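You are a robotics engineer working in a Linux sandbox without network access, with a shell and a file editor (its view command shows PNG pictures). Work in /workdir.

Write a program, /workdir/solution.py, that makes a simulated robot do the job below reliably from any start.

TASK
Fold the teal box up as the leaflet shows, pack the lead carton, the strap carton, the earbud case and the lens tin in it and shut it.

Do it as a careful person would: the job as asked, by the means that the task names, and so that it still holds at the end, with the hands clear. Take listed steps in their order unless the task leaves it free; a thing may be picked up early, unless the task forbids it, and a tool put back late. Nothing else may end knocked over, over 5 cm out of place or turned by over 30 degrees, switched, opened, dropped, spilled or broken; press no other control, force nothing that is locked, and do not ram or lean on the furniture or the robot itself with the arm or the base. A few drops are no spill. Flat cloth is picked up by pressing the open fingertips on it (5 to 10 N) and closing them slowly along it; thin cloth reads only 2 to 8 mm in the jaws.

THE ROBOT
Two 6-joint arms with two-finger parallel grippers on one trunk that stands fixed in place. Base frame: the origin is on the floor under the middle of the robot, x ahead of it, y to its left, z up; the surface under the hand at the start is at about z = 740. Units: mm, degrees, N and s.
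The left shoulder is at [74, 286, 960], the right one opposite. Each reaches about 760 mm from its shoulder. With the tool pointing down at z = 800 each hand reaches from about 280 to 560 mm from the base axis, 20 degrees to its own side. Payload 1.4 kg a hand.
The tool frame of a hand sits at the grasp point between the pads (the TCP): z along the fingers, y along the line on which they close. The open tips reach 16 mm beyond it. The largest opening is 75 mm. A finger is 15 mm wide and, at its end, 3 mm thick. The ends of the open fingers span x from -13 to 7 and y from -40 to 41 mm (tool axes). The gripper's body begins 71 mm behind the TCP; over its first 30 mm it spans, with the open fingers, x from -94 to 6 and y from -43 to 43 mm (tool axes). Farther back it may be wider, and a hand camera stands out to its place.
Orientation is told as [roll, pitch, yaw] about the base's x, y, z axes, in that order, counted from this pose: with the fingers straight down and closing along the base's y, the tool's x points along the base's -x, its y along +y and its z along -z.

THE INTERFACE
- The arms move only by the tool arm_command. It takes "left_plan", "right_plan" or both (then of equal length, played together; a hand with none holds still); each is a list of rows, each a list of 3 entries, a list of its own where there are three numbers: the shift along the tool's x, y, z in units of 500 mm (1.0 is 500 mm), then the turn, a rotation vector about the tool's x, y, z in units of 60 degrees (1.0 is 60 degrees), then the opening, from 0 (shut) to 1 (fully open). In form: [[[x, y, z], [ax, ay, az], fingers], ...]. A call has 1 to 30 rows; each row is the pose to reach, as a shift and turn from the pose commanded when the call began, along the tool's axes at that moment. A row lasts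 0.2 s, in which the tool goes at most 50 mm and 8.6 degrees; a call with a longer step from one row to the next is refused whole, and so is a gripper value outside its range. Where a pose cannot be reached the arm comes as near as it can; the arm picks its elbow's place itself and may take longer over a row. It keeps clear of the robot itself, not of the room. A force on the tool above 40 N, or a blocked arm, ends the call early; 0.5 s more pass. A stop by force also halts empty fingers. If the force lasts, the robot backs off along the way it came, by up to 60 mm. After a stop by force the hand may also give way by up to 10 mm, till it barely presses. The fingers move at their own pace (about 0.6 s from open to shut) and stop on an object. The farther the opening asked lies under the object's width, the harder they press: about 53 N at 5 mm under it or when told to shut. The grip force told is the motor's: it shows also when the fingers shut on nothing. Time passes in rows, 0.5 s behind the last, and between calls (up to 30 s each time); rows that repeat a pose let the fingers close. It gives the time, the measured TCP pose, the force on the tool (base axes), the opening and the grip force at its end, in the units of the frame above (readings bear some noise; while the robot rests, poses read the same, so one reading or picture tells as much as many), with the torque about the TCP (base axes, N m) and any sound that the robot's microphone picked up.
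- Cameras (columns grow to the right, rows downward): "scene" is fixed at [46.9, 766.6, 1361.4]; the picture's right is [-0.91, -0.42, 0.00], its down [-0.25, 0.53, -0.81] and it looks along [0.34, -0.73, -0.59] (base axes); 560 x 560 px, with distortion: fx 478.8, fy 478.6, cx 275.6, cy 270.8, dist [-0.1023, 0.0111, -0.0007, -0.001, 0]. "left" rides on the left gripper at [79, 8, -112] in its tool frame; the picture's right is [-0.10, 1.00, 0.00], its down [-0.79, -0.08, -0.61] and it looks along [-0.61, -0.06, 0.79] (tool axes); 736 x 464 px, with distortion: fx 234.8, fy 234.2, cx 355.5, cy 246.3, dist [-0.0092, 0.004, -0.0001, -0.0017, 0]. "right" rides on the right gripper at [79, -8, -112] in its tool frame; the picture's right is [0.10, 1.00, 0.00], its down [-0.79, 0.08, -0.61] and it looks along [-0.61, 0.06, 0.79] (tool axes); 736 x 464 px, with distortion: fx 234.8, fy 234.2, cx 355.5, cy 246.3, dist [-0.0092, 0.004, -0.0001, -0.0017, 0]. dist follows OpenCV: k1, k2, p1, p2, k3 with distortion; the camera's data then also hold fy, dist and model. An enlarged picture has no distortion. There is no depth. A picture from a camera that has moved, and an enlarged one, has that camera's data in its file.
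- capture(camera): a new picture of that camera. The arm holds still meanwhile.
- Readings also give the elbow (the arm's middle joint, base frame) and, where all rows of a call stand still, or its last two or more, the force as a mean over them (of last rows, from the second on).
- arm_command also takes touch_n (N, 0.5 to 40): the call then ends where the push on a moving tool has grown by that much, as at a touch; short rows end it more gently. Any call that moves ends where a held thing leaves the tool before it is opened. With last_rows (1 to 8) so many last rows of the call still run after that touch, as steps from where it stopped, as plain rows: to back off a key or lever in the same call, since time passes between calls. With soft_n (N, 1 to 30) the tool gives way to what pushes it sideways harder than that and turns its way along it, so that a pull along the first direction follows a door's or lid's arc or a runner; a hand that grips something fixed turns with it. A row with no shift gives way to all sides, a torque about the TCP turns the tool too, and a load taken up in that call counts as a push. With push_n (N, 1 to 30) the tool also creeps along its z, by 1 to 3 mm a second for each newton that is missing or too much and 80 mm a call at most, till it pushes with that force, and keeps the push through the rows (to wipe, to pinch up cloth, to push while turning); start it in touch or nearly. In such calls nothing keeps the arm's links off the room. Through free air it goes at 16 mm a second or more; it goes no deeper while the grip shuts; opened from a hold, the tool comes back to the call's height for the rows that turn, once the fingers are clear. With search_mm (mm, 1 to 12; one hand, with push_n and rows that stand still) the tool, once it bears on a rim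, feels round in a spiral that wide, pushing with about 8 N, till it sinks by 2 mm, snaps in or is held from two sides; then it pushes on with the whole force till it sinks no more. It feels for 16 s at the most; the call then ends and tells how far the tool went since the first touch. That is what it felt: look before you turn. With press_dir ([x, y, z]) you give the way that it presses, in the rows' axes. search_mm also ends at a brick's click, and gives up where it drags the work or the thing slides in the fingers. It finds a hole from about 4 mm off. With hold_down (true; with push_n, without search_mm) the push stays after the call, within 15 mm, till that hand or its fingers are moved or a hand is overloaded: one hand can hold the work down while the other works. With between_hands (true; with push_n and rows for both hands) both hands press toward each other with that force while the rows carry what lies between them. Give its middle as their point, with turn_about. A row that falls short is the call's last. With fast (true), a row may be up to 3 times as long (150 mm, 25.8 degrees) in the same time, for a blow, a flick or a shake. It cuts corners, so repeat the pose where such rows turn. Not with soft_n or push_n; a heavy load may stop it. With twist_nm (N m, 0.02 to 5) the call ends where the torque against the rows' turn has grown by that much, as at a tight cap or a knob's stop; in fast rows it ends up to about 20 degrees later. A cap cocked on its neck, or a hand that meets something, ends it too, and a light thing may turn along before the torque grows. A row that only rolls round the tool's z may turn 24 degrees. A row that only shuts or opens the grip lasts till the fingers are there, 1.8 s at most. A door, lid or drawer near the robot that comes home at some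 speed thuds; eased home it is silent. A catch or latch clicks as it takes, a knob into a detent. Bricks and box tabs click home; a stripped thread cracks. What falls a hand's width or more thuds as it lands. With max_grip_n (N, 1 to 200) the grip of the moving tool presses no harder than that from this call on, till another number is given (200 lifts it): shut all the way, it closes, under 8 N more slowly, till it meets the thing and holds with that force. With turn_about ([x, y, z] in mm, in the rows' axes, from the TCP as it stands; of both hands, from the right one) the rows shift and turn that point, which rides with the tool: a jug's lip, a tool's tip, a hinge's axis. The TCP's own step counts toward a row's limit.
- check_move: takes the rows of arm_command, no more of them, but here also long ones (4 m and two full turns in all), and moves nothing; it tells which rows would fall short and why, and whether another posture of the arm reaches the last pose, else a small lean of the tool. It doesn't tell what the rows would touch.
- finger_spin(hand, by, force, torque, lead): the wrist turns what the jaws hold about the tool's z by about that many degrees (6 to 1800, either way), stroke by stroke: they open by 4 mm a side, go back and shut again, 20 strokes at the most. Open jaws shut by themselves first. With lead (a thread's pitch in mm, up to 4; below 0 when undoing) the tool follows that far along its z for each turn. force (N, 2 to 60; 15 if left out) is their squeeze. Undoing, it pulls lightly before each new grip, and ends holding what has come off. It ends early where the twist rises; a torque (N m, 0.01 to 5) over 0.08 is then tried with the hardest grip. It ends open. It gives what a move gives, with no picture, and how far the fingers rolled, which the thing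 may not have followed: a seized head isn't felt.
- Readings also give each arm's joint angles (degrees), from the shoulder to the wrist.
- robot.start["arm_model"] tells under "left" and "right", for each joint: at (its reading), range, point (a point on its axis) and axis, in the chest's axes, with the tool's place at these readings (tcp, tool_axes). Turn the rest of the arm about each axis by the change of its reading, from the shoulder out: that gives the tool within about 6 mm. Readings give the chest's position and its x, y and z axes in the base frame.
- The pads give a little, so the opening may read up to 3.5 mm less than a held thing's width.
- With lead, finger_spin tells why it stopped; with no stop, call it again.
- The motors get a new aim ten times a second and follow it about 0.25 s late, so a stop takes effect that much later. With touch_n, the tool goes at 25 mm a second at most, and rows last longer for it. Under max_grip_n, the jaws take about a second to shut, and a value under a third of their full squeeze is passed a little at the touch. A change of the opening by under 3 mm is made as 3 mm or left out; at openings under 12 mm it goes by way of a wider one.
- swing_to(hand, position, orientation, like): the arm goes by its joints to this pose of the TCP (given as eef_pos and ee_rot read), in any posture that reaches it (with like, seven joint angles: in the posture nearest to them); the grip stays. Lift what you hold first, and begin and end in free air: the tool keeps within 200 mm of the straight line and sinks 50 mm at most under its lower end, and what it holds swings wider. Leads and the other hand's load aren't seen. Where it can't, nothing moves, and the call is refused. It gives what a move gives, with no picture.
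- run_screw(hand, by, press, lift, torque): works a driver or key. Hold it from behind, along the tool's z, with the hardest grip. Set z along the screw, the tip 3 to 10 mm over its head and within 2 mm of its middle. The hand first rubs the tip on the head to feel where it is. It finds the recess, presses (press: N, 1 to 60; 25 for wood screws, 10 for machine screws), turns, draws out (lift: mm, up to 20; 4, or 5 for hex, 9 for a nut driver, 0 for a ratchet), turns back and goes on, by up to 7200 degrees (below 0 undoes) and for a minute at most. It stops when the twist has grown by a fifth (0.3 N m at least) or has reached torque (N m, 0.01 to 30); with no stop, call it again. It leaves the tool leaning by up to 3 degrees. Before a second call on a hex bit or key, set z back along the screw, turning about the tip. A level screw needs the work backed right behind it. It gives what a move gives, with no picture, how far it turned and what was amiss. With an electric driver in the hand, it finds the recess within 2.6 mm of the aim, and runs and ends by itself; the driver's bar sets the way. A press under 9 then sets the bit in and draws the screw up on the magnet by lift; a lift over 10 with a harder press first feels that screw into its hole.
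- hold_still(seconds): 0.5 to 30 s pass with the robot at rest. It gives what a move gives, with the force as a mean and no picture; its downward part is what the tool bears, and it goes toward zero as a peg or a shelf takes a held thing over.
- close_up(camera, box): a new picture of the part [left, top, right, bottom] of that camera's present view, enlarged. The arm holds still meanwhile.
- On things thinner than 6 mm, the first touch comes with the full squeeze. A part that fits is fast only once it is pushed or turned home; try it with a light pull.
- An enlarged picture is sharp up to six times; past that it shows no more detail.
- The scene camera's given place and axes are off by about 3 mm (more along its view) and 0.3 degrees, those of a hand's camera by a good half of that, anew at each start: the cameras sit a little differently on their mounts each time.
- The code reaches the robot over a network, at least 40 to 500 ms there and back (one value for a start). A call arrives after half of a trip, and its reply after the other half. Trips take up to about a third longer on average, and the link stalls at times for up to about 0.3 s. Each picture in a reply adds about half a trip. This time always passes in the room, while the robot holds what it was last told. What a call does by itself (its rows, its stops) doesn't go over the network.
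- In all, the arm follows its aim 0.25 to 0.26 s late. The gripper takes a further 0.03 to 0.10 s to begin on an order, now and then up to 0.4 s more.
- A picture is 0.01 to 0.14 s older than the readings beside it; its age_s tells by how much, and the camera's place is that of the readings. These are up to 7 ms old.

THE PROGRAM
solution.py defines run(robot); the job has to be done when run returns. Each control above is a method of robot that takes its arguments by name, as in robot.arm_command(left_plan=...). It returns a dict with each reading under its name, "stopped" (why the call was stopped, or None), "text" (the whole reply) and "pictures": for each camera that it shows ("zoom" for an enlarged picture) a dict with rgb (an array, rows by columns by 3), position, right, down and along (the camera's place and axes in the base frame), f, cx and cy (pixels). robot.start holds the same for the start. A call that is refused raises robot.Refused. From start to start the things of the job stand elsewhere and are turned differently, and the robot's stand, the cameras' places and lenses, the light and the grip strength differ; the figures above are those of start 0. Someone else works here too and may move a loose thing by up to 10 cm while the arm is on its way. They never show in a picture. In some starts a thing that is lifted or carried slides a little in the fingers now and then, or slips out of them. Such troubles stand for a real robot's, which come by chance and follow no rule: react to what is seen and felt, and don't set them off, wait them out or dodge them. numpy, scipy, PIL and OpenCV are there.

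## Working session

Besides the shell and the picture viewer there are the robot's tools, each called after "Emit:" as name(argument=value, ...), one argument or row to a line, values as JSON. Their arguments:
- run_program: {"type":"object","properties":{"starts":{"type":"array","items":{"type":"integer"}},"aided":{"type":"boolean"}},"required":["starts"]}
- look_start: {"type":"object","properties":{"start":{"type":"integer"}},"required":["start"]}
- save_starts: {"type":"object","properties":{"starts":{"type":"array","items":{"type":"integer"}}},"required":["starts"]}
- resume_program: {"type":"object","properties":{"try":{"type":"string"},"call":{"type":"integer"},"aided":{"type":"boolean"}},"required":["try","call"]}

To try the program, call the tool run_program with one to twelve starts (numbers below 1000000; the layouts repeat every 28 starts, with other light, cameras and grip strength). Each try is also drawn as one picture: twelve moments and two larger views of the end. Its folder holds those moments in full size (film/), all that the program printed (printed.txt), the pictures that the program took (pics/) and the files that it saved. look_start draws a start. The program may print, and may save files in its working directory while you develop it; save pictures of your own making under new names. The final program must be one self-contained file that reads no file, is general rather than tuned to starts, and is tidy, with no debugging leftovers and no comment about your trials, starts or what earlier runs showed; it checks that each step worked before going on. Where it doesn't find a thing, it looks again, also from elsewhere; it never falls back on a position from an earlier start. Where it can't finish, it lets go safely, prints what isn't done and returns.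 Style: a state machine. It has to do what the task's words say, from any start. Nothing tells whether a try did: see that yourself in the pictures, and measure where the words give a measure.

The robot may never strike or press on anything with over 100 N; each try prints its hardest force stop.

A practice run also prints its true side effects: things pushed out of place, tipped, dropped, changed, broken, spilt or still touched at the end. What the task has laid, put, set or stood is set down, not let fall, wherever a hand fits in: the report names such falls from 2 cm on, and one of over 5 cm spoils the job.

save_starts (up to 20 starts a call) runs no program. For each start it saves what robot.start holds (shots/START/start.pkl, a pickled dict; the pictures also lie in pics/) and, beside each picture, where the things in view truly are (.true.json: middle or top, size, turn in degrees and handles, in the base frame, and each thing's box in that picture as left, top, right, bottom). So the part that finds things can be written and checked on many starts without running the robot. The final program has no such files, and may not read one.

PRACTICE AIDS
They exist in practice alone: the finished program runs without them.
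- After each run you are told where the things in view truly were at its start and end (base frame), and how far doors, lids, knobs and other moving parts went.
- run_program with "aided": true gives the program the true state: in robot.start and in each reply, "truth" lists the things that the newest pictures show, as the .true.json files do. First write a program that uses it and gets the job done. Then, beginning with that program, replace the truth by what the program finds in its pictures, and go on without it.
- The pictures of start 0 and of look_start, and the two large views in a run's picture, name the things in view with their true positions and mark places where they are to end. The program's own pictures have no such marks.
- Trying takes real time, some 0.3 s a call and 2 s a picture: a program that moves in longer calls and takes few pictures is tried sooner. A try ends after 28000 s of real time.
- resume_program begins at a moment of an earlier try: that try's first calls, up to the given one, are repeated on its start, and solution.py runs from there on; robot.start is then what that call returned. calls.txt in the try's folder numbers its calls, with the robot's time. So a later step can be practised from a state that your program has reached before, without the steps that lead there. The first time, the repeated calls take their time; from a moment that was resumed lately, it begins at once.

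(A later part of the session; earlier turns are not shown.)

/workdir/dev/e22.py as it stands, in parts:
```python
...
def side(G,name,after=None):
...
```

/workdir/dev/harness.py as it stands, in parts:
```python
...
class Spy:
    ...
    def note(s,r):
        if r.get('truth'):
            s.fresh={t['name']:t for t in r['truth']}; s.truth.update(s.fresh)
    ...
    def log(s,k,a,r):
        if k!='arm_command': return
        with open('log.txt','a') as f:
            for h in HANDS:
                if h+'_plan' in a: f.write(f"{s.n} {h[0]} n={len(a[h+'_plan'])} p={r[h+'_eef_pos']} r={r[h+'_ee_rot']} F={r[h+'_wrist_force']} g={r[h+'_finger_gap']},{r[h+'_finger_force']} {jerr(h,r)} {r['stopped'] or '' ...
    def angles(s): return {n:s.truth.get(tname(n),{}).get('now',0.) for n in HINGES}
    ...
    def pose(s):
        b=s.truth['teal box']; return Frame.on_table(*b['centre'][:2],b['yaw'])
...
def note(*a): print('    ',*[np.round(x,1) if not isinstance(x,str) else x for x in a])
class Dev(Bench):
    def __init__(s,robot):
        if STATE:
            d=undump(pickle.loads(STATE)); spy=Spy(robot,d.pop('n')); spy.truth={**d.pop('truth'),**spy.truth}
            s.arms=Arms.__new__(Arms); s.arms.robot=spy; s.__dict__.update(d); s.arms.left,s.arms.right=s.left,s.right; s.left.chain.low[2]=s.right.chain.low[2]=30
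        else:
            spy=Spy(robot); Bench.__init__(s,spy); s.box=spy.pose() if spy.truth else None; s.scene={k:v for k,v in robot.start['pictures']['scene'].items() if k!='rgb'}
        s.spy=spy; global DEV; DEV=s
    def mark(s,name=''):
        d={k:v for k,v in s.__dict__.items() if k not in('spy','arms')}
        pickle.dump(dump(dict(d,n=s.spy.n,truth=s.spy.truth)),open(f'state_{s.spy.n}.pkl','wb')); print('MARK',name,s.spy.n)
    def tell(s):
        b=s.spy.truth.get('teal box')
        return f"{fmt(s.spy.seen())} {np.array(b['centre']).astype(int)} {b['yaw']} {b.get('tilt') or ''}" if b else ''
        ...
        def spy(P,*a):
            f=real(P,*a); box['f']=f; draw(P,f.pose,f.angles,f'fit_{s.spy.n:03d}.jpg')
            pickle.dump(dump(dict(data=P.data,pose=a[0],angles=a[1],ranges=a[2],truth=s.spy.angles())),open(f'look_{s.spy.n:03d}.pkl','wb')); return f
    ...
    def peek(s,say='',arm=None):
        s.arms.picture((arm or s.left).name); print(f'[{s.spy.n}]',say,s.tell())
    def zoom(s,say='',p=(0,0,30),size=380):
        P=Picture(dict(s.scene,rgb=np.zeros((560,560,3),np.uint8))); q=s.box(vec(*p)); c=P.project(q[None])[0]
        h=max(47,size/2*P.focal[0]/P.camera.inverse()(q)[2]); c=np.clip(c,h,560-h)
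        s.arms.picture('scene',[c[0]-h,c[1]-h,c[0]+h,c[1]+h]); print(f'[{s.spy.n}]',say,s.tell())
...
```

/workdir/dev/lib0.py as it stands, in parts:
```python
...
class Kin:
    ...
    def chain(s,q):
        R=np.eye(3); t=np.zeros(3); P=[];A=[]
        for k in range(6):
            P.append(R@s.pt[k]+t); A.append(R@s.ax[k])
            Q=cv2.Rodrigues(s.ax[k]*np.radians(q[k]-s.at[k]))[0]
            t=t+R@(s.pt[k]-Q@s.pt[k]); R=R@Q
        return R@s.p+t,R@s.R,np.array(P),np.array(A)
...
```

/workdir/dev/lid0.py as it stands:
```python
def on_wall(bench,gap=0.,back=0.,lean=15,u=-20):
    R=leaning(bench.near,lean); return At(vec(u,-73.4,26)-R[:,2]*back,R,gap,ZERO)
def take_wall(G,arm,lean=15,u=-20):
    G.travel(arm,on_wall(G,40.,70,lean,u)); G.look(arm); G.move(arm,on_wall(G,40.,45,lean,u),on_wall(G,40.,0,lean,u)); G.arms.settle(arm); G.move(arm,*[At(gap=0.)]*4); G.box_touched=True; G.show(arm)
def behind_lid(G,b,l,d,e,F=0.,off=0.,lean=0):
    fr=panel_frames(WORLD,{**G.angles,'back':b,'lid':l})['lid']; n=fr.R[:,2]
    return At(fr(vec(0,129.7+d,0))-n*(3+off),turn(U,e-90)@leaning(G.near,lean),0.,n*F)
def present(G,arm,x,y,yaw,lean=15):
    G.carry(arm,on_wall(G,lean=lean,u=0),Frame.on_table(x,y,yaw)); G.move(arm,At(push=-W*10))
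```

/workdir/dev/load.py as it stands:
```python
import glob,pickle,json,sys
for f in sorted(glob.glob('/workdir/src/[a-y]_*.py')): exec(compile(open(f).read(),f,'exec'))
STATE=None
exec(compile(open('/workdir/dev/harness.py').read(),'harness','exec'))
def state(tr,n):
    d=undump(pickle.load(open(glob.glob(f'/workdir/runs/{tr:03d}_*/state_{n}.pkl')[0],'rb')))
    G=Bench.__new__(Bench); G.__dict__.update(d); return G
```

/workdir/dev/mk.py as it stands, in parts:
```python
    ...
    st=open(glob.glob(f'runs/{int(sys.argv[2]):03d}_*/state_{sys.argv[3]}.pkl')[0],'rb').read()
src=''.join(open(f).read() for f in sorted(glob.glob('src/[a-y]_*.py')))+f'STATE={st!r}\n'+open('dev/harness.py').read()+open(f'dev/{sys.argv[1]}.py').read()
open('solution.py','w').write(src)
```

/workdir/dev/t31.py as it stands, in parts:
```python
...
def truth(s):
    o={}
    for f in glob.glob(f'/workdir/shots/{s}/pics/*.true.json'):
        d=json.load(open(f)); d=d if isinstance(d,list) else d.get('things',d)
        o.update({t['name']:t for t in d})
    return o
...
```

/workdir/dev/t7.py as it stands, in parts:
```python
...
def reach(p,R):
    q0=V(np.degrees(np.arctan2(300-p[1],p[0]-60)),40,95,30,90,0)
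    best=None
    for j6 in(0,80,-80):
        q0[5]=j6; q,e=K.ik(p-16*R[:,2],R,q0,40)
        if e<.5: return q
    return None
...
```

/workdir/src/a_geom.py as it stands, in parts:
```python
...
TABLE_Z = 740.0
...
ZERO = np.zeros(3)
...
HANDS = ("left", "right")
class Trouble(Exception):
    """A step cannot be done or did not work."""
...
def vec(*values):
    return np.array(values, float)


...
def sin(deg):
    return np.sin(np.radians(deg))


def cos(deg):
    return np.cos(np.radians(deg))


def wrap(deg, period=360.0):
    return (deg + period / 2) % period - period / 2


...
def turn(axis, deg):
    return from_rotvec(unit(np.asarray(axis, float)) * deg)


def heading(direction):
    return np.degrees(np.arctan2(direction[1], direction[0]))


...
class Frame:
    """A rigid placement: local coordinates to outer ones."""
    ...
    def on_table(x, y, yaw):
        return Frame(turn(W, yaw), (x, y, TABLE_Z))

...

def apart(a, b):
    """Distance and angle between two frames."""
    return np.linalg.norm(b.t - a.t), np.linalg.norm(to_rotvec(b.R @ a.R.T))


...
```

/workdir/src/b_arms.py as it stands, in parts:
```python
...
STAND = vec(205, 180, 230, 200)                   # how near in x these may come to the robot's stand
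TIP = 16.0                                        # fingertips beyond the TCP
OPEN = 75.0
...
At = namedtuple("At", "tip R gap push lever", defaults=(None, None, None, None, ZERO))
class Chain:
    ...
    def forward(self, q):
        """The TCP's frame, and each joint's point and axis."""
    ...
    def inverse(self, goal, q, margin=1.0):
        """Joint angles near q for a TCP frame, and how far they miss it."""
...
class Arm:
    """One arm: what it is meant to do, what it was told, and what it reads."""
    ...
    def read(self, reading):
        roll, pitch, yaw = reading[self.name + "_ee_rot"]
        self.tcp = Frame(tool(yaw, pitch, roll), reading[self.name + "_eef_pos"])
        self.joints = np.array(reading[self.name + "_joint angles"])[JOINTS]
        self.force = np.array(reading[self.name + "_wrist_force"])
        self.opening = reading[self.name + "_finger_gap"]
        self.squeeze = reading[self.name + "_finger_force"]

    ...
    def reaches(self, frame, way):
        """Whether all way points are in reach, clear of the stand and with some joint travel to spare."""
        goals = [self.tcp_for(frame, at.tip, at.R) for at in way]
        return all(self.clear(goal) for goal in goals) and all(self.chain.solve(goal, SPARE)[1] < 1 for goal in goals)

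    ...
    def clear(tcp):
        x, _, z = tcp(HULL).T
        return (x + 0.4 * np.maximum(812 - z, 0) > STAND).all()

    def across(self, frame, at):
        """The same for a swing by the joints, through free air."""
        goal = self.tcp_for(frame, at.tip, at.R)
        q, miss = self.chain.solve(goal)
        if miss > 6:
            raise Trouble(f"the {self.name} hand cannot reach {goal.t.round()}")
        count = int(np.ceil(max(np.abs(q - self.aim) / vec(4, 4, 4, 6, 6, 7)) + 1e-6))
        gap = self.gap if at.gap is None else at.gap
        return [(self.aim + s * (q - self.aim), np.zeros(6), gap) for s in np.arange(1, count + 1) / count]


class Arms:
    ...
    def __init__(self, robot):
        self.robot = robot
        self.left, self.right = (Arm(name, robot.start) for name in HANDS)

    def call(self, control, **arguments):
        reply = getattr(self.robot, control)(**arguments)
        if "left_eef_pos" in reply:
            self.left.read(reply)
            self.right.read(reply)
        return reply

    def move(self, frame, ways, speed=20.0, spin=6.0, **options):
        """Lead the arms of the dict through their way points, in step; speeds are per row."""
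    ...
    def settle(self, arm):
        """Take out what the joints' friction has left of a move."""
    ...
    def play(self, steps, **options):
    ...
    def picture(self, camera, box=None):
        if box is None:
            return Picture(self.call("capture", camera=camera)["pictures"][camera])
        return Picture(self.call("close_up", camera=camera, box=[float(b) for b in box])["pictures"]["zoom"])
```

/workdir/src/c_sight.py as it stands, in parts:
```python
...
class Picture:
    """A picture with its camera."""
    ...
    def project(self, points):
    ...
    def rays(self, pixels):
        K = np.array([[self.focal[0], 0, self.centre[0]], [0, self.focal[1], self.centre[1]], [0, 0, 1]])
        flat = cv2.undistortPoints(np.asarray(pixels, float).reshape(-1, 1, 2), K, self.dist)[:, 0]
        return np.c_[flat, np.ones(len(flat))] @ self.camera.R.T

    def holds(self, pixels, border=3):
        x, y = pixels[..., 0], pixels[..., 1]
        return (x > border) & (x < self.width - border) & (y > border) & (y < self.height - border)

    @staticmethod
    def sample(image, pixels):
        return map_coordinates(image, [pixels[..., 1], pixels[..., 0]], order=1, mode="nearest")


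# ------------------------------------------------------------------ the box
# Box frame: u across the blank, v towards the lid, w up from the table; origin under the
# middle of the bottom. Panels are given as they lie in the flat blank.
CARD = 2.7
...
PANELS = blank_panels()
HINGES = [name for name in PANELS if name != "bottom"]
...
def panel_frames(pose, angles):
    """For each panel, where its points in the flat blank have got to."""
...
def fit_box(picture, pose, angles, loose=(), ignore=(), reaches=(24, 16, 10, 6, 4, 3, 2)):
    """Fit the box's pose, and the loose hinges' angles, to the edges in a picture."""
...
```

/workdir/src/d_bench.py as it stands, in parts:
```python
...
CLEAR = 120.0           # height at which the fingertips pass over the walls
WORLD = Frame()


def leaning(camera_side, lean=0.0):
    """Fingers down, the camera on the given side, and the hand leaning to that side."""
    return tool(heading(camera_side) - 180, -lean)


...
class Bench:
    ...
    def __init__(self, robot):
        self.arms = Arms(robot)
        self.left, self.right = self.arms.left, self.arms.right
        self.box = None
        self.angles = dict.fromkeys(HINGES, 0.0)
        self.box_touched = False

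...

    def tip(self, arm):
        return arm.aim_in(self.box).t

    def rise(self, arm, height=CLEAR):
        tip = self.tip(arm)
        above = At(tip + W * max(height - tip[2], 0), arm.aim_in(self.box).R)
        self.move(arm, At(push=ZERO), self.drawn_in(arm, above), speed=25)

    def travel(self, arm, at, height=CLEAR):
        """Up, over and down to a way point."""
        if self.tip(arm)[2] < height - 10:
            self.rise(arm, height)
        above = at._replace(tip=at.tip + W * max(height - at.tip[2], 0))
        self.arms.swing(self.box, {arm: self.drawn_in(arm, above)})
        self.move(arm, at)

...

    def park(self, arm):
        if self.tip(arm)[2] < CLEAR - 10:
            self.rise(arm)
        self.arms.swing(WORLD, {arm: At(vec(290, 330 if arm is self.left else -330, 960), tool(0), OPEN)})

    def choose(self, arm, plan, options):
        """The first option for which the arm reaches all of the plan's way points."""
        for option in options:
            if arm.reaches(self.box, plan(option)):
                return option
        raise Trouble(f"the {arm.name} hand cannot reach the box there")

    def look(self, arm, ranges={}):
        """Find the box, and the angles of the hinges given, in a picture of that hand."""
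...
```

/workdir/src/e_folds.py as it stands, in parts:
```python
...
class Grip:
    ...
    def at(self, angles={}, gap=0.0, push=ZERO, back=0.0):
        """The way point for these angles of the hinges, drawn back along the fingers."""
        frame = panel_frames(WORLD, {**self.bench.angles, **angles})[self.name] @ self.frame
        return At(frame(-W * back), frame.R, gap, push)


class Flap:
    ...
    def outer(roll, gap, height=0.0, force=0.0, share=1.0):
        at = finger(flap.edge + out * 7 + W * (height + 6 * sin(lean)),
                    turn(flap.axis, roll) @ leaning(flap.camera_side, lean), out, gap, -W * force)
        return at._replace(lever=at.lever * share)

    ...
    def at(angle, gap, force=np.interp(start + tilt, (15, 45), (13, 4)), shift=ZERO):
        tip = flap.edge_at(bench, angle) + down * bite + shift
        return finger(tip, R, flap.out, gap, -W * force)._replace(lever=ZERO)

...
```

View /workdir/tmp/a.png

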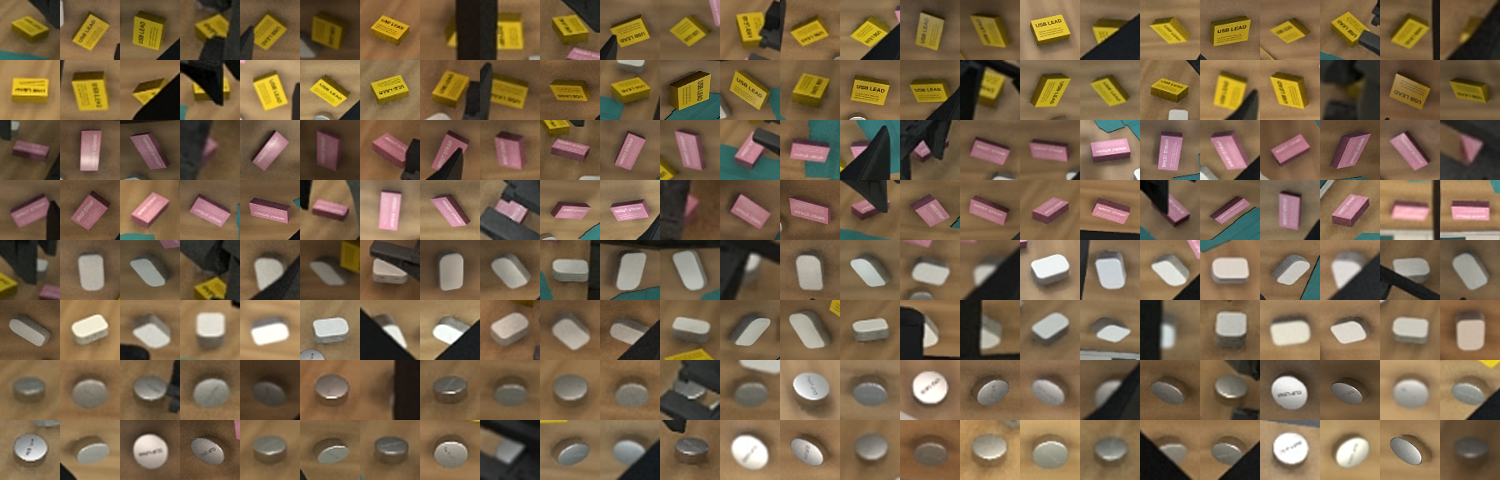

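View /workdir/start0/pics/000_scene.png

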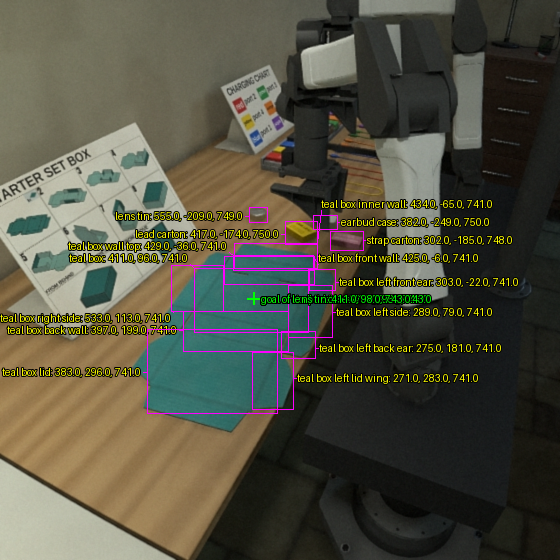

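```bash
cd /workdir; python3 - <<'E'
import re
p='src/c_sight.py'; s=open(p).read()
new='''# --------------------------------------------------------------- the things

class Thing:
    """A thing to pack; its x runs along its longer side."""

    def __init__(self, length, width, height, rounding, tint):
        self.length, self.width, self.height, self.tint = length, width, height, tint
        self.round = rounding * 2 == width
        self.outline = np.array([(np.sign(cos(corner + 45)) * (length / 2 - rounding) + rounding * cos(corner + arc),
                                  np.sign(sin(corner + 45)) * (width / 2 - rounding) + rounding * sin(corner + arc), 0)
                                 for corner in (0, 90, 180, 270) for arc in (0, 22, 45, 68, 90)])


THINGS = {"lead carton": Thing(66, 46, 20, 0, "yellow"), "strap carton": Thing(70, 36, 17, 0, "pink"),
          "earbud case": Thing(58, 38, 21, 11, "pale"), "lens tin": Thing(46, 46, 18, 23, "pale")}
Sighting = namedtuple("Sighting", "pose likeness")


def climb(merit, start, steps):
    """A summit of the merit near the start, and its height; the steps are halved three times."""
    best, height = np.array(start, float), merit(*start)
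    for scale in (1, 0.5, 0.25, 0.125):
        risen = True
        while risen:
            risen = False
            for step in np.r_[np.diag(steps), -np.diag(steps)] * scale:
                found = merit(*(best + step))
                if found > height:
                    best, height, risen = best + step, found, True
    return best, height


def filled(shape, *polygons):
    canvas = np.zeros(shape, np.uint8)
    for polygon in polygons:
        cv2.fillPoly(canvas, [np.round(np.clip(polygon, -2000, 2000) * 8).astype(np.int32)], 1, shift=3)
    return canvas > 0


def sightings(picture, thing, floor, reach):
    """Where the picture shows something like the thing, on the floor given and within reach of its origin."""
    view = picture.from_above(floor @ Frame(t=W * thing.height), reach)
    tints = picture.tints()
    own, hidden = view(tints[thing.tint]), view(tints["robot"], outside=1) & ~view(tints[thing.tint])
    own = cv2.morphologyEx(own.astype(np.uint8), cv2.MORPH_CLOSE, np.ones((5, 5)))
    count, labels, stats, middles = cv2.connectedComponentsWithStats(cv2.morphologyEx(own, cv2.MORPH_OPEN, np.ones((9, 9))))
    eye, found = floor.inverse()(picture.camera.t), []
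    for label in range(1, count):
        if not 0.3 < stats[label, cv2.CC_STAT_AREA] / (thing.length * thing.width) < 3.5:
            continue
        corner = np.maximum(middles[label].astype(int) - 75, 0)
        window = np.s_[corner[1]:corner[1] + 150, corner[0]:corner[0] + 150]
        blob = (cv2.dilate((labels[window] == label).astype(np.uint8), np.ones((7, 7))) & own[window]) > 0
        other, shift = (own[window] == 0) & ~hidden[window], vec(*reach) - corner

        def likeness(x, y, yaw):
            top = (thing.outline @ turn(W, yaw).T)[:, :2] + (x, y)
            foot = top + (eye[:2] - top) * thing.height / eye[2]
            face = filled(blob.shape, top + shift)
            whole = filled(blob.shape, cv2.convexHull(np.float32(np.r_[top, foot] + shift))[:, 0])
            shown = face if thing.tint == "pale" else whole
            return (whole & blob).sum() / (blob.sum() + (shown & other).sum() + 0.25 * (shown & hidden[window]).sum())

        first = middles[label] - reach
        (x, y, yaw), merit = max((climb(likeness, (*first, yaw), (6, 6, 10)) for yaw in (0, 60, 120)), key=lambda top: top[1])
        found.append(Sighting(floor @ Frame(turn(W, yaw), (x, y, 0)), merit))
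    return found


'''
s=s.replace('''    @staticmethod
    def sample(image, pixels):''','''    def tints(self):
        """Masks of the colours that matter, judged against the wood of the table."""
        r, g, b = np.log(cv2.GaussianBlur(self.rgb.astype(np.float32), (0, 0), 0.8) + 2).transpose(2, 0, 1)
        wood = (np.abs(r - g - 0.32) < 0.22) & (np.abs(b - g + 0.45) < 0.25) & (g > 3.8)
        red, blue, level = (c - np.median(c[wood] if wood.any() else c) for c in (r - g, b - g, g))
        grey = (blue > 0.16) & (np.abs(red + 0.26) < 0.18)
        return {"yellow": (blue < -0.35) & (np.abs(red + 0.05) < 0.25) & (level > -1.2),
                "pink": (blue > 0.2) & (red > -0.04) & (level > -1.2), "pale": grey & (level > -0.4),
                "robot": (blue > 0.1) & (red > -0.5) & (level <= -0.4), "wood": wood}

    def from_above(self, plane, reach):
        """A function that maps a mask of the picture on a plane, with a cell for each millimetre."""
        x, y = np.meshgrid(np.arange(-reach[0], reach[0]), np.arange(-reach[1], reach[1]))
        pixels = np.float32(self.project(plane(np.stack([x, y, 0 * x], -1))))
        return lambda mask, outside=0: cv2.remap(np.float32(mask), pixels, None, cv2.INTER_LINEAR, borderValue=outside) > 0.5

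    @staticmethod
    def sample(image, pixels):''')
s=s+new
open(p,'w').write(s)
E
cat > dev/t35.py <<'E'
__name__='x'; exec(open('/workdir/dev/t31.py').read())
import time
sizes=set()
for s in range(28):
    st=pickle.load(open(f'/workdir/shots/{s}/start.pkl','rb')); T=truth(s); out=[]
    for n in THINGS: sizes.add((n,*T[n]['size']))
    cam=sys.argv[1]; P=Picture(st['pictures'][cam]); t0=time.time()
    for n,th in THINGS.items():
        f=sorted(sightings(P,th,Frame.on_table(500,-150,0),(320,300)),key=lambda f:-f.likeness)
        c=np.array(T[n]['centre']); lim=25 if cam=='scene' else 45
        good=[x for x in f if np.linalg.norm((x.pose.t-c)[:2])<lim]; bad=[x for x in f if np.linalg.norm((x.pose.t-c)[:2])>=lim]
        out.append(n[:3]+(f" {good[0].likeness:.2f} {np.linalg.norm((good[0].pose.t-c)[:2]):2.0f} {0 if th.round else wrap(good[0].pose.yaw-T[n]['yaw'],180):3.0f}" if good else ' ---- -- ---')+(f' /{bad[0].likeness:.2f}' if bad else '      '))
    print(f'{s:2d}',' | '.join(out),f'{time.time()-t0:.1f}')
print(sizes)
E
python3 dev/t35.py scene; python3 dev/t35.py right
```

```text
 0 lea 0.95  4   2       | str 0.94  4  -4       | ear 0.69 14  88 /0.78 | len 0.93  4   0 /0.77 0.6
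 1 lea 0.73 12 -10       | str ---- -- ---       | ear ---- -- --- /0.84 | len 0.98  8   0       0.6
 2 lea 0.95  5   2       | str 0.92  6  -2       | ear 0.94 14 -25 /0.81 | len 0.95  8   0 /0.81 0.7
 3 lea 0.94 11  -2       | str 0.95  9  -1 /0.53 | ear 0.99  5   1 /1.00 | len 0.92  6   0 /1.00 0.8
 4 lea 0.88 13  -1       | str 0.89 15  -0       | ear ---- -- --- /0.74 | len 0.97 11   0       0.8
 5 lea ---- -- ---       | str 0.75 22  66       | ear ---- -- --- /0.78 | len 0.88  2   0       0.6
 6 lea 0.98  6  -1       | str 0.96  8   0       | ear 0.98  5  -4 /0.80 | len 0.98  6   0 /0.75 0.7
 7 lea ---- -- ---       | str 0.95  6  -1       | ear 0.97  4   1 /0.78 | len 0.97  5   0 /0.73 0.6
 8 lea 0.92  2  -0       | str ---- -- --- /0.79 | ear 0.98  5   0 /0.83 | len ---- -- --- /0.81 0.7
 9 lea 0.93  2  -1       | str 0.97  2   0       | ear 0.98  1   2 /0.74 | len 0.92  2   0 /0.76 0.5
10 lea 0.46 13   3       | str 0.94 13  -0       | ear 0.96  8   9 /0.57 | len ---- -- --- /0.89 0.6
11 lea 0.95  6  -1       | str 0.63  7  -8       | ear 0.98  6  -4 /0.72 | len 0.97  6   0 /0.77 0.7
12 lea 0.94 12  -2       | str ---- -- ---       | ear 0.98 12   1 /0.65 | len ---- -- --- /0.75 0.6
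13 lea 0.95  3  -2       | str 0.82  6   5       | ear 0.98 10   0 /0.97 | len 0.94 14   0 /0.83 0.7
14 lea 0.94 14   1 /0.42 | str 0.95 17   2       | ear 0.98 18   3 /0.74 | len 0.95 11   0 /0.75 0.7
15 lea 0.67  9   5       | str 0.81  9  -0       | ear 0.98 10  -3 /1.00 | len ---- -- --- /1.00 0.7
16 lea 0.95  7   0 /0.31 | str 0.95  5   2       | ear 0.97  5   5 /0.71 | len 0.94  4   0 /0.92 0.7
17 lea ---- -- ---       | str 0.96  6  -0       | ear 0.98  5   1 /0.74 | len 0.96  4   0 /0.75 0.5
18 lea ---- -- ---       | str 0.88  6   0       | ear 0.98  3   2 /0.83 | len 0.93  2   0 /0.80 0.5
19 lea 0.55  6  -2       | str 0.95  4   0 /0.70 | ear 0.98  5  -2 /0.75 | len 0.96  6   0 /0.76 0.6
20 lea ---- -- --- /0.31 | str ---- -- --- /0.68 | ear 0.98  7   2 /0.78 | len 0.97  7   0 /0.80 0.8
21 lea 0.91 12   1       | str 0.93  9   5       | ear 0.98 12   0 /0.57 | len 0.77 16   0 /0.76 0.4
22 lea 0.88  3  -0       | str 0.87  2  -0       | ear 0.98  5  -2 /0.71 | len ---- -- --- /0.77 0.5
23 lea 0.95  7  -0       | str 0.96  7   0       | ear 0.98  8  -2 /0.75 | len 0.84  8   0 /0.80 0.6
24 lea 0.95  8   1       | str 0.96 10  -2       | ear 0.99  5  -2 /0.73 | len ---- -- --- /0.78 0.7
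25 lea 0.95  6   2       | str 0.95  6  -0       | ear 0.97  7   6 /0.72 | len 0.95 10   0 /0.80 0.5
26 lea 0.90  5   2       | str 0.95  3   2       | ear 0.83  3   5 /0.67 | len 0.86  9   0 /0.77 0.5
27 lea ---- -- ---       | str 0.60 17 -44       | ear ---- -- --- /0.74 | len 0.97  6   0       0.4
{('earbud case', 58.0, 38.0, 21.0), ('strap carton', 70.0, 36.0, 17.0), ('lead carton', 66.0, 46.0, 20.0), ('lens tin', 46.0, 46.0, 18.0)}
 0 lea 0.96 18   4       | str 0.60 14  -2       | ear 0.96 16   6 /0.81 | len 0.96 24   0 /0.74 0.6
 1 lea 0.94 10   1       | str 0.87 12  -1       | ear 0.89 12  -8 /0.68 | len 0.94 14   0 /0.86 0.5
 2 lea ---- -- ---       | str 0.86  7  -0       | ear 0.98  3   0       | len ---- -- --- /0.77 0.4
 3 lea 0.97 12   0 /0.76 | str 0.97 10   0       | ear 0.95 10   1 /0.84 | len 0.86 11   0 /0.81 0.5
 4 lea 0.96 17  -2       | str 0.90 15  -4       | ear 0.98 14  -2 /1.00 | len 0.85 26   0 /0.97 0.5
 5 lea 0.55 15   5       | str 0.96  8   2       | ear 0.97  2   6 /0.65 | len 0.88  2   0 /0.79 0.5
 6 lea 0.57 19  81       | str 0.94  4  -2       | ear 0.97  4   2 /0.82 | len 0.90  7   0 /0.84 0.5
 7 lea 0.96 13   4       | str 0.95 21   6       | ear 0.97 13  10 /0.73 | len 0.94 11   0 /0.70 0.5
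 8 lea 0.91 23  -4       | str 0.92 15  -2       | ear 0.98  7  -2 /0.80 | len ---- -- --- /0.73 0.5
 9 lea 0.93 15  -1       | str 0.96  6  -4       | ear 0.97 23  -4 /0.73 | len 0.98  6   0 /0.85 0.5
10 lea 0.94 21  -2       | str 0.92 17  -3       | ear 0.97 23  -2 /0.74 | len 0.96 12   0 /0.74 0.5
11 lea ---- -- ---       | str 0.92 21   2       | ear ---- -- --- /0.67 | len 0.90 27   0       0.4
12 lea 0.89  4  -0 /0.42 | str 0.96  2   2       | ear 0.98  5   2 /0.99 | len 0.97  4   0 /0.96 0.5
13 lea 0.94 22  -0 /0.89 | str 0.96 14   1       | ear 0.98 14   0 /0.68 | len 0.91 21   0 /0.78 0.5
14 lea 0.92 36  -2       | str ---- -- --- /0.86 | ear ---- -- --- /0.78 | len 0.98 42   0       0.4
15 lea 0.96 34   1 /0.63 | str 0.92 43   4 /0.42 | ear ---- -- --- /0.97 | len 0.93 38   0 /0.83 0.5
16 lea 0.93 20   2       | str ---- -- --- /0.83 | ear 0.97 28   5 /0.86 | len 0.98 27   0 /0.75 0.5
17 lea 0.57 27  -4       | str 0.95 18   1       | ear 0.97 26  -4 /0.71 | len 0.94 25   0 /0.77 0.5
18 lea 0.51 13   0       | str 0.97 10   3       | ear 0.98 17   2 /0.78 | len 0.96 12   0 /0.76 0.6
19 lea 0.93  6   1       | str ---- -- ---       | ear 0.97 25  -3 /1.00 | len 0.78 19   0 /0.96 0.8
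20 lea 0.96 24  -2       | str 0.93 23  -2 /0.67 | ear 0.98 28   0 /0.75 | len 0.98 19   0 /0.82 0.8
21 lea 0.83 17   8       | str 0.89 19   4       | ear 0.99 17   5 /0.71 | len 0.97 14   0 /0.76 0.7
22 lea 0.63 11 -49       | str 0.78  4  -0       | ear 0.98  3   1 /0.82 | len 0.96  3   0 /0.81 0.6
23 lea ---- -- ---       | str 0.77 17  -6       | ear 0.97 25  -1 /0.69 | len 0.95 13   0 /0.83 0.7
24 lea 0.82 43  -3 /0.64 | str 0.81 31   8       | ear 0.94 31   8 /0.67 | len 0.92 20   0 /0.79 0.8
25 lea 0.90 30   2       | str ---- -- --- /0.87 | ear 0.98 21   3 /0.73 | len 0.94 43   0 /0.74 0.6
26 lea 0.97  5   0       | str 0.96  8   1       | ear ---- -- --- /0.68 | len 0.93  5   0       0.6
27 lea 0.97  3  -2 /0.48 | str 0.95  4   0       | ear 0.96  1  -1 /0.70 | len 0.96  3   0 /0.78 0.8
{('strap carton', 70.0, 36.0, 17.0), ('earbud case', 58.0, 38.0, 21.0), ('lead carton', 66.0, 46.0, 20.0), ('lens tin', 46.0, 46.0, 18.0)}
```

```bash
cd /workdir; python3 dev/t31.py
```

```text
0
1
2 lead(640,-77)r621
3 lens(660,-38)r655
4 lens(615,-84)r596
5 lens(583,-99)r560
6 lens(621,-219)r567
7
8 lead(560,-9)r579
9 earb(673,-199)r621
10 earb(596,-134)r561
11 lead(659,-133)r622
12
13 lens(569,-43)r570
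14 stra(648,-208)r595 earb(765,-116)r729
15 earb(631,-14)r639
16 stra(587,56)r636
17 lens(650,-168)r605
18
19 stra(631,-160)r588 earb(598,-39)r598
20
21
22
23 earb(680,-118)r646
24
25 stra(730,-163)r684 lens(680,-246)r622
26
27
```

View /workdir/tmp/a.png

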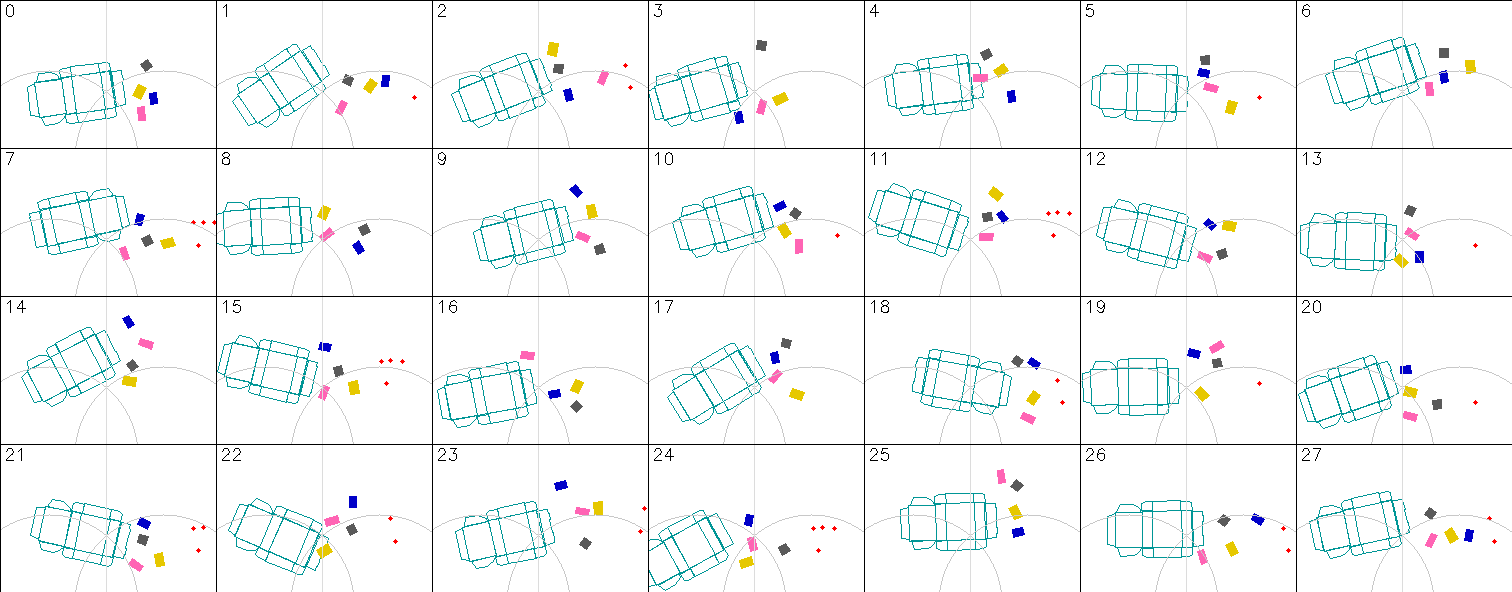

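```bash
cd /workdir; cat > dev/t36.py <<'E'
exec(open('/workdir/dev/load.py').read())
S=[pickle.load(open(f'/workdir/shots/{s}/start.pkl','rb')) for s in range(28)]
C=np.array([s['pictures']['scene']['position'] for s in S]); print(C.round().astype(int).tolist())
x,y=np.meshgrid(np.arange(240,760,40),np.arange(-420,460,40)); T=np.stack([x,y,0*x+745],-1).reshape(-1,3)
def occl(arm,q,cams):
    tcp,pts,ax=arm.chain.forward(q); P=[]
    for a,b,r in ((pts[1],pts[2],50),(pts[2],pts[3],50),(pts[3],tcp(W*-70),55),(tcp(W*-70),tcp(W*10),40),(tcp(vec(79,0,-112)),tcp(vec(-60,0,-90)),35)):
        P+=[(*(a+s*(b-a)),r) for s in np.linspace(0,1,5)]
    P=np.array(P); o=[]
    for c in cams:
        d=T-c; d/=np.linalg.norm(d,axis=1)[:,None]; v=P[:,:3]-c; t=d@v.T
        o.append(((v*v).sum(1)-t*t<P[:,3]**2).any(1).mean())
    return np.mean(o),tcp
arm=Arm('left',S[0]); cl=C[C[:,1]>0][:8]; res=[]
for q1,q2,q3,q4 in product((-20,0,20,40,55),(-20,-5,10,25),(60,75,90,105),(30,60,80)):
    q=vec(q1,q2,q3,q4,90,0); o,tcp=occl(arm,q,cl)
    if tcp.t[2]>950 and tcp.t[0]>280 and tcp.t[0]<520 and arm.clear(tcp): res.append((round(o,3),round(occl(arm,q,C[C[:,1]<0])[0],3),q[:4].tolist(),tcp.t.round().tolist()))
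for r in sorted(res)[:10]: print(r)
print(); 
for r in sorted(res,key=lambda r:r[1])[:5]: print(r)
print([r for r in sorted(res) if r[2][0]<=20][:5])
E
python3 dev/t36.py
```

```text
[[47, 767, 1361], [289, 706, 1585], [154, 939, 1814], [290, 953, 1354], [113, 853, 1808], [38, 642, 1631], [349, -741, 1402], [224, -618, 1668], [231, 709, 1599], [351, 592, 1588], [-203, 1343, 1843], [276, 630, 1688], [353, 678, 1587], [180, 877, 1381], [354, 871, 1350], [-47, 880, 1863], [213, 927, 1372], [375, 621, 1669], [252, 602, 1596], [79, 1287, 2084], [30, -747, 1929], [126, 1075, 1598], [164, 678, 1622], [314, 599, 1668], [205, 1001, 1446], [325, 534, 1592], [-95, 1320, 1867], [168, 548, 1661]]
(np.float64(0.007), np.float64(0.002), [55.0, -5.0, 75.0, 30.0], [310.0, -57.0, 1278.0])
(np.float64(0.009), np.float64(0.0), [40.0, -5.0, 60.0, 30.0], [372.0, 39.0, 1390.0])
(np.float64(0.01), np.float64(0.023), [55.0, 10.0, 60.0, 30.0], [349.0, -113.0, 1275.0])
(np.float64(0.011), np.float64(0.033), [55.0, 10.0, 60.0, 60.0], [308.0, -53.0, 1172.0])
(np.float64(0.013), np.float64(0.0), [40.0, -5.0, 60.0, 60.0], [338.0, 67.0, 1271.0])
(np.float64(0.013), np.float64(0.072), [55.0, 10.0, 75.0, 30.0], [349.0, -113.0, 1160.0])
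(np.float64(0.015), np.float64(0.0), [40.0, -5.0, 75.0, 30.0], [394.0, 20.0, 1278.0])
(np.float64(0.015), np.float64(0.038), [55.0, -5.0, 90.0, 30.0], [310.0, -56.0, 1163.0])
(np.float64(0.018), np.float64(0.0), [20.0, -20.0, 75.0, 30.0], [379.0, 184.0, 1375.0])
(np.float64(0.018), np.float64(0.0), [20.0, -5.0, 60.0, 30.0], [442.0, 161.0, 1390.0])

(np.float64(0.255), np.float64(0.0), [-20.0, -20.0, 75.0, 30.0], [379.0, 416.0, 1375.0])
(np.float64(0.339), np.float64(0.0), [-20.0, -20.0, 90.0, 30.0], [406.0, 426.0, 1263.0])
(np.float64(0.249), np.float64(0.0), [-20.0, -20.0, 90.0, 60.0], [338.0, 401.0, 1160.0])
(np.float64(0.283), np.float64(0.0), [-20.0, -20.0, 105.0, 30.0], [406.0, 426.0, 1148.0])
(np.float64(0.254), np.float64(0.0), [-20.0, -20.0, 105.0, 60.0], [314.0, 392.0, 1067.0])
[(np.float64(0.018), np.float64(0.0), [20.0, -20.0, 75.0, 30.0], [379.0, 184.0, 1375.0]), (np.float64(0.018), np.float64(0.0), [20.0, -5.0, 60.0, 30.0], [442.0, 161.0, 1390.0]), (np.float64(0.057), np.float64(0.0), [20.0, -5.0, 60.0, 60.0], [401.0, 176.0, 1271.0]), (np.float64(0.069), np.float64(0.0), [20.0, -5.0, 75.0, 30.0], [470.0, 151.0, 1278.0]), (np.float64(0.085), np.float64(0.0), [0.0, -5.0, 60.0, 30.0], [467.0, 300.0, 1390.0])]
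```

```bash
cd /workdir; python3 - <<'E'
p='src/b_arms.py'; s=open(p).read()
s=s.replace('''            raise Trouble(f"the {self.name} hand cannot reach {goal.t.round()}")
        count = int(np.ceil(max(np.abs(q - self.aim) / vec(4, 4, 4, 6, 6, 7)) + 1e-6))
        gap = self.gap if at.gap is None else at.gap
        return''','''            raise Trouble(f"the {self.name} hand cannot reach {goal.t.round()}")
        return self.by_joints(q, self.gap if at.gap is None else at.gap)

    def by_joints(self, q, gap):
        count = int(np.ceil(max(np.abs(q - self.aim) / vec(4, 4, 4, 6, 6, 7)) + 1e-6))
        return''')
s=s.replace('''        self.left, self.right = (Arm(name, robot.start) for name in HANDS)
''','''        self.left, self.right = (Arm(name, robot.start) for name in HANDS)
        self.clicks = 0
''')
s=s.replace('''            self.right.read(reply)
        return reply''','''            self.right.read(reply)
        self.clicks += str(reply.get("heard")).count("click")
        return reply''')
s=s.replace('''TIP = 16.0 ''','''PARKED = vec(20, -20, 75, 30, 90, 0)              # high up, out of the scene camera's view
TIP = 16.0 ''')
open(p,'w').write(s)

p='src/c_sight.py'; s=open(p).read()
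s=s.replace('''        if not 0.3 < stats[label, cv2.CC_STAT_AREA] / (thing.length * thing.width) < 3.5:
            continue
''','''        place, size, area = stats[label, :2], stats[label, 2:4], stats[label, 4]
        if not 0.3 < area / (thing.length * thing.width) < 3.5 or place.min() == 0 or (place + size - 2 * vec(*reach)).max() == 0:
            continue
''')
a=s.index('def climb('); b=s.index('def sightings(')
helpers=s[a:b]; s=s[:a]+s[b:]
s=s.replace('''# ------------------------------------------------------------------ the box
''',helpers+'''# ------------------------------------------------------------------ the box
''')
s=s.replace('''# --------------------------------------------------------------- the things
''','''def card_outlines(angles):
    return [frame(np.insert(PANELS[name].outline, 2, CARD / 2, 1)) for name, frame in panel_frames(WORLD, angles).items()]


def find_box(picture, angles):
    """The pose on the table in which the box best covers the largest patch of teal, and how well it does."""
    teal = cv2.morphologyEx(np.uint8(picture.teal > 0.25), cv2.MORPH_OPEN, np.ones((3, 3)))
    count, labels, stats, _ = cv2.connectedComponentsWithStats(cv2.dilate(teal, np.ones((5, 5))))
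    if count < 2:
        return None, 0.0
    teal = ((labels == 1 + stats[1:, 4].argmax()) & (teal > 0))[::2, ::2]
    outlines = card_outlines(angles)
    points, breaks = np.concatenate(outlines), np.cumsum([len(outline) for outline in outlines])[:-1]
    middle = (points.min(0) + points.max(0)) / 2

    def pose(x, y, yaw):
        return Frame.on_table(x, y, yaw) @ Frame(t=-middle * (1, 1, 0))

    def likeness(*place):
        shown = filled(teal.shape, *np.split(picture.project(pose(*place)(points)) / 2, breaks))
        return (shown & teal).sum() / (shown | teal).sum()

    ray = picture.rays(np.argwhere(teal).mean(0)[::-1] * 2)[0]
    x, y, _ = picture.camera.t + ray * (TABLE_Z + middle[2] - picture.camera.t[2]) / ray[2]
    place, merit = max((climb(likeness, (x, y, yaw), (12, 12, 8)) for yaw in range(0, 360, 45)), key=lambda top: top[1])
    return pose(*place), merit


# --------------------------------------------------------------- the things
''')
open(p,'w').write(s)
p='src/a_geom.py'; s=open(p).read()
s=s.replace('''def apart(a, b):''','''WORLD = Frame()


def apart(a, b):''')
open(p,'w').write(s)

p='src/d_bench.py'; s=open(p).read()
s=s.replace('WORLD = Frame()\n','')
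a=s.index('    def park(self, arm):'); b=s.index('    def choose(')
s=s[:a]+'''    def park(self, *arms):
        for arm in arms:
            if self.tip(arm)[2] < CLEAR - 10:
                self.rise(arm)
        steps = {arm: arm.by_joints(PARKED, arm.gap) for arm in arms if np.abs(arm.aim - PARKED).max() > 1}
        if steps:
            self.arms.play(steps)

    def overview(self, middle, reach):
        """An enlarged picture of the scene camera that takes in a part of the table."""
        corners = self.scene.project(middle + vec(*reach, 0) * list(product((-1, 1), repeat=3)))
        low, high = np.maximum(corners.min(0), 0), np.minimum(corners.max(0), self.scene.width)
        half = (high - low).max() / 2
        centre = np.clip((low + high) / 2, half, self.scene.width - half)
        return self.arms.picture("scene", [*(centre - half), *(centre + half)])

    def locate(self):
        """Find the box afresh, with the scene camera."""
        self.park(self.left, self.right)
        pose, merit = find_box(self.arms.picture("scene"), self.angles)
        if merit < 0.5:
            raise Trouble("the box is not to be seen")
        picture = self.overview(pose(V * 60), (230, 230))
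        seen = fit_box(picture, pose, self.angles, reaches=(16, 10, 6, 4, 3, 2)).pose
        self.box, self.box_touched = Frame.on_table(*seen.t[:2], seen.yaw), False
        self.left.error = self.right.error = WORLD
        return picture

'''+s[b:]
s=s.replace('''        self.box = None
''','''        self.scene = Picture(robot.start["pictures"]["scene"])
        self.box = Frame.on_table(450, 100, 0)
        self.things = {}
''')
open(p,'w').write(s)

open('src/f_things.py','w').write('''# ------------------------------------------------------------------ packing

TABLE = Frame.on_table(500, -140, 0)      # the part of the table that the right hand works on
TABLE_REACH = (330, 340)
ASIDE = -245.0                            # y below which a thing is out of the blank's way
PLACES = {"lead carton": (42, -26), "strap carton": (-42, -29), "earbud case": (-42, 28), "lens tin": (42, 33)}
BITE = 3.0                                # height of the fingertips over a thing's foot


def survey(bench):
    """Find the things with the scene camera; returns the picture."""
    bench.park(bench.left, bench.right)
    picture = bench.overview(TABLE.t, (260, 280))
    seen = sorted(((sighting.likeness, name, sighting.pose) for name, thing in THINGS.items()
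                   for sighting in sightings(picture, thing, TABLE, TABLE_REACH)), key=lambda entry: -entry[0])
    bench.things = {}
    for likeness, name, pose in seen:
        taken = any(apart(pose, other)[0] < 25 for other in bench.things.values())
        if likeness > 0.6 and name not in bench.things and not taken:
            bench.things[name] = pose
    return picture


def sight(bench, arm, name, reach):
    """Find a thing in a picture of the hand, within reach of where it is thought to be."""
    picture, floor = bench.arms.picture(arm.name), bench.things[name]
    seen = [(sighting.likeness - apart(sighting.pose, floor)[0] / 2000, sighting.pose)
            for sighting in sightings(picture, THINGS[name], floor, (reach, reach))]
    likeness, pose = max(seen, key=lambda entry: entry[0], default=(0, None))
    note("sight", name, likeness * 100, 0 if pose is None else pose.t - floor.t)
    if likeness < 0.7:
        raise Trouble(f"the {arm.name} hand does not see the {name}")
    bench.things[name] = floor @ Frame(turn(W, wrap(pose.yaw - floor.yaw, 180) * (not THINGS[name].round)), floor.inverse()(pose.t))


def astride(pose, bearing, lean, height, gap=None):
    """The way point for the fingers on both sides of a thing; the bearing tells the camera's side."""
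    return At(pose(W * (height + 6 * sin(lean))), leaning(turn(W, pose.yaw + bearing) @ U, lean), gap)


def grips_for(bench, arm, name, leans):
    """The bearings and leans with which the hand reaches a thing, the best first."""
    pose = bench.things[name]
    bearings = np.arange(0, 360, 30 if THINGS[name].round else 180)
    others = [other(THINGS[key].outline) for key, other in bench.things.items() if key != name]

    def room(bearing):
        tips = pose(np.outer((-38, 38), turn(W, bearing) @ V))
        return min([np.linalg.norm(tips[:, None] - outline, axis=2).min() for outline in others] + [25])

    return [(bearing, lean) for lean in leans for bearing in sorted(bearings, key=room, reverse=True)
            if arm.reaches(WORLD, [astride(pose, bearing, lean, height) for height in (BITE, 60)])]


def pick_up(bench, arm, name, bearing, lean):
    thing = THINGS[name]
    gap = min(OPEN, thing.width + 24)
    arm.error = WORLD
    bench.travel(arm, bench.in_box(astride(bench.things[name], bearing, lean, 70, OPEN)))
    sight(bench, arm, name, 170)
    for _ in range(3):
        before = bench.things[name]
        bench.arms.move(WORLD, {arm: [astride(before, bearing, lean, 40, OPEN)]})
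        bench.arms.settle(arm)
        sight(bench, arm, name, 130)
        if apart(before, bench.things[name])[0] < 12:
            break
    pose = bench.things[name]
    bench.arms.move(WORLD, {arm: [astride(pose, bearing, lean, height, gap) for height in (36, 30, BITE)]}, speed=8)
    bench.arms.settle(arm)
    bench.arms.move(WORLD, {arm: [At(gap=0.0)] * 6}, max_grip_n=30)
    bench.arms.move(WORLD, {arm: [astride(pose, bearing, lean, 35)]}, speed=10)
    note("picked", arm.opening, arm.squeeze)
    if abs(arm.opening + 1 - thing.width) > 4:
        raise Trouble(f"the {name} is not properly in the hand")


def set_down(bench, arm, name, pose, bearing, lean):
    """Lower the held thing to a pose, given in the box's frame, and let it go."""
    bench.move(arm, astride(pose, bearing, lean, 62), astride(pose, bearing, lean, 28), speed=10)
    bench.arms.settle(arm)
    bench.move(arm, astride(pose, bearing, lean, BITE), speed=6)
    bench.move(arm, *[At(gap=THINGS[name].width + 9.0)] * 3, max_grip_n=200)
    bench.move(arm, astride(pose, bearing, lean, 70), speed=12)
    bench.things[name] = bench.box @ pose


def pack(bench, name):
    arm = bench.right
    bearing, lean = grips_for(bench, arm, name, (0, 8, 16))[0]
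    pick_up(bench, arm, name, bearing, lean)
    place = Frame(turn(W, heading(bench.near) - bearing), (*PLACES[name], CARD))
    bench.travel(arm, astride(place, bearing, lean, 80), 80)
    bench.look(arm)
    set_down(bench, arm, name, place, bearing, lean)
''')
p='src/d_bench.py'; s=open(p).read()
s=s.replace('''    def tip(self, arm):''','''    def in_box(self, at):
        """A way point of the base frame, in the box's frame."""
        return at._replace(tip=self.box.inverse()(at.tip), R=self.box.R.T @ at.R)

    def tip(self, arm):''')
open(p,'w').write(s)

p='dev/harness.py'; s=open(p).read()
s=s.replace("s.left.chain.low[2]=s.right.chain.low[2]=30","s.left.chain.low[2]=s.right.chain.low[2]=30; s.arms.clicks=0; s.__dict__.setdefault('things',{}); s.scene=Picture(dict(s.scene,rgb=np.zeros((560,560,3),np.uint8)))")
s=s.replace("s.box=spy.pose() if spy.truth else None; s.scene={k:v for k,v in robot.start['pictures']['scene'].items() if k!='rgb'}","")
s=s.replace("if k not in('spy','arms')}\n","if k not in('spy','arms')}; d['scene']={k:v for k,v in s.scene.data.items() if k!='rgb'}\n")
s=s.replace("P=Picture(dict(s.scene,rgb=np.zeros((560,560,3),np.uint8))); q=","P=s.scene; q=")
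open(p,'w').write(s)
E
cat > dev/t37.py <<'E'
__name__='x'; exec(open('/workdir/dev/t31.py').read())
import time
for s in range(28):
    st=pickle.load(open(f'/workdir/shots/{s}/start.pkl','rb')); b=truth(s)['teal box']; t0=time.time()
    P=Picture(st['pictures']['scene']); p,m=find_box(P,dict.fromkeys(HINGES,0.))
    print(s,f'{m:.2f}',(p.t-b['centre'])[:2].round(),round(wrap(p.yaw-b['yaw'])),f'{time.time()-t0:.1f}',end=' | ')
E
python3 dev/t37.py
cat > dev/e49.py <<'E'
exec(open('/workdir/dev/lid0.py').read()) if False else None
def items(G):
    return ' '.join(f"{n[:3]}{G.spy.pose().inverse()(vec(*G.spy.truth[n]['centre'])).round()} {wrap(G.spy.truth[n]['yaw']-G.spy.pose().yaw,180):.0f} {G.spy.truth[n].get('tilt')}" for n in THINGS)
def run(robot):
    G=Dev(robot); R=G.right; L=G.left
    G.move(R,At(push=ZERO),At(gap=36.),At()); G.move(R,At(vec(0,-73,85)))
    G.angles.update(back=34,lid=10,flap=54); G.locate(); print(G.box.t,G.box.yaw,G.tell())
    survey(G)
    for n,p in G.things.items(): print(n,p.t,round(p.yaw),G.spy.truth[n]['centre'],G.spy.truth[n]['yaw'],grips_for(G,R,n,(0,8,16,24,32))[:1])
    G.mark()
    for n in THINGS:
        try: pack(G,n)
        except (Trouble,IndexError) as e: print(n,e)
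        G.peek('',R); print(items(G)); G.mark()
    G.park(R); G.zoom(size=300); G.mark()
E
python3 dev/mk.py e49 88 435
```

```text
0 0.96 [4. 1.] 0 0.3 | 1 0.96 [-5. -6.] -1 0.3 | 2 0.94 [-2.  2.] 0 0.2 | 3 0.98 [ 1. -2.] 0 0.2 | 4 0.95 [-3. -7.] 0 0.2 | 5 0.97 [0. 0.] 1 0.2 | 6 0.93 [8. 6.] -1 0.2 | 7 0.85 [-2.  6.] 0 0.2 | 8 0.97 [4. 2.] 0 0.2 | 9 0.95 [-0. -1.] 0 0.3 | 10 0.95 [ 4. -8.] 0 0.2 | 11 0.97 [-2. -2.] 0 0.3 | 12 0.96 [10.  4.] 0 0.3 | 13 0.96 [1. 4.] 0 0.3 | 14 0.97 [ 3. -6.] 0 0.2 | 15 0.97 [11.  6.] 0 0.2 | 16 0.97 [3. 2.] 1 0.2 | 17 0.95 [ 3. -5.] 0 0.3 | 18 0.95 [ 4. -1.] 0 0.3 | 19 0.96 [2. 1.] 0 0.3 | 20 0.92 [ 7. 10.] 0 0.3 | 21 0.94 [-1.  5.] 0 0.2 | 22 0.96 [0. 0.] 0 0.2 | 23 0.97 [-4.  8.] 0 0.2 | 24 0.97 [-1. -3.] 0 0.3 | 25 0.96 [-1.  3.] 0 0.2 | 26 0.94 [1. 2.] 2 0.2 | 27 0.96 [-1. -6.] 0 0.2 | 
```

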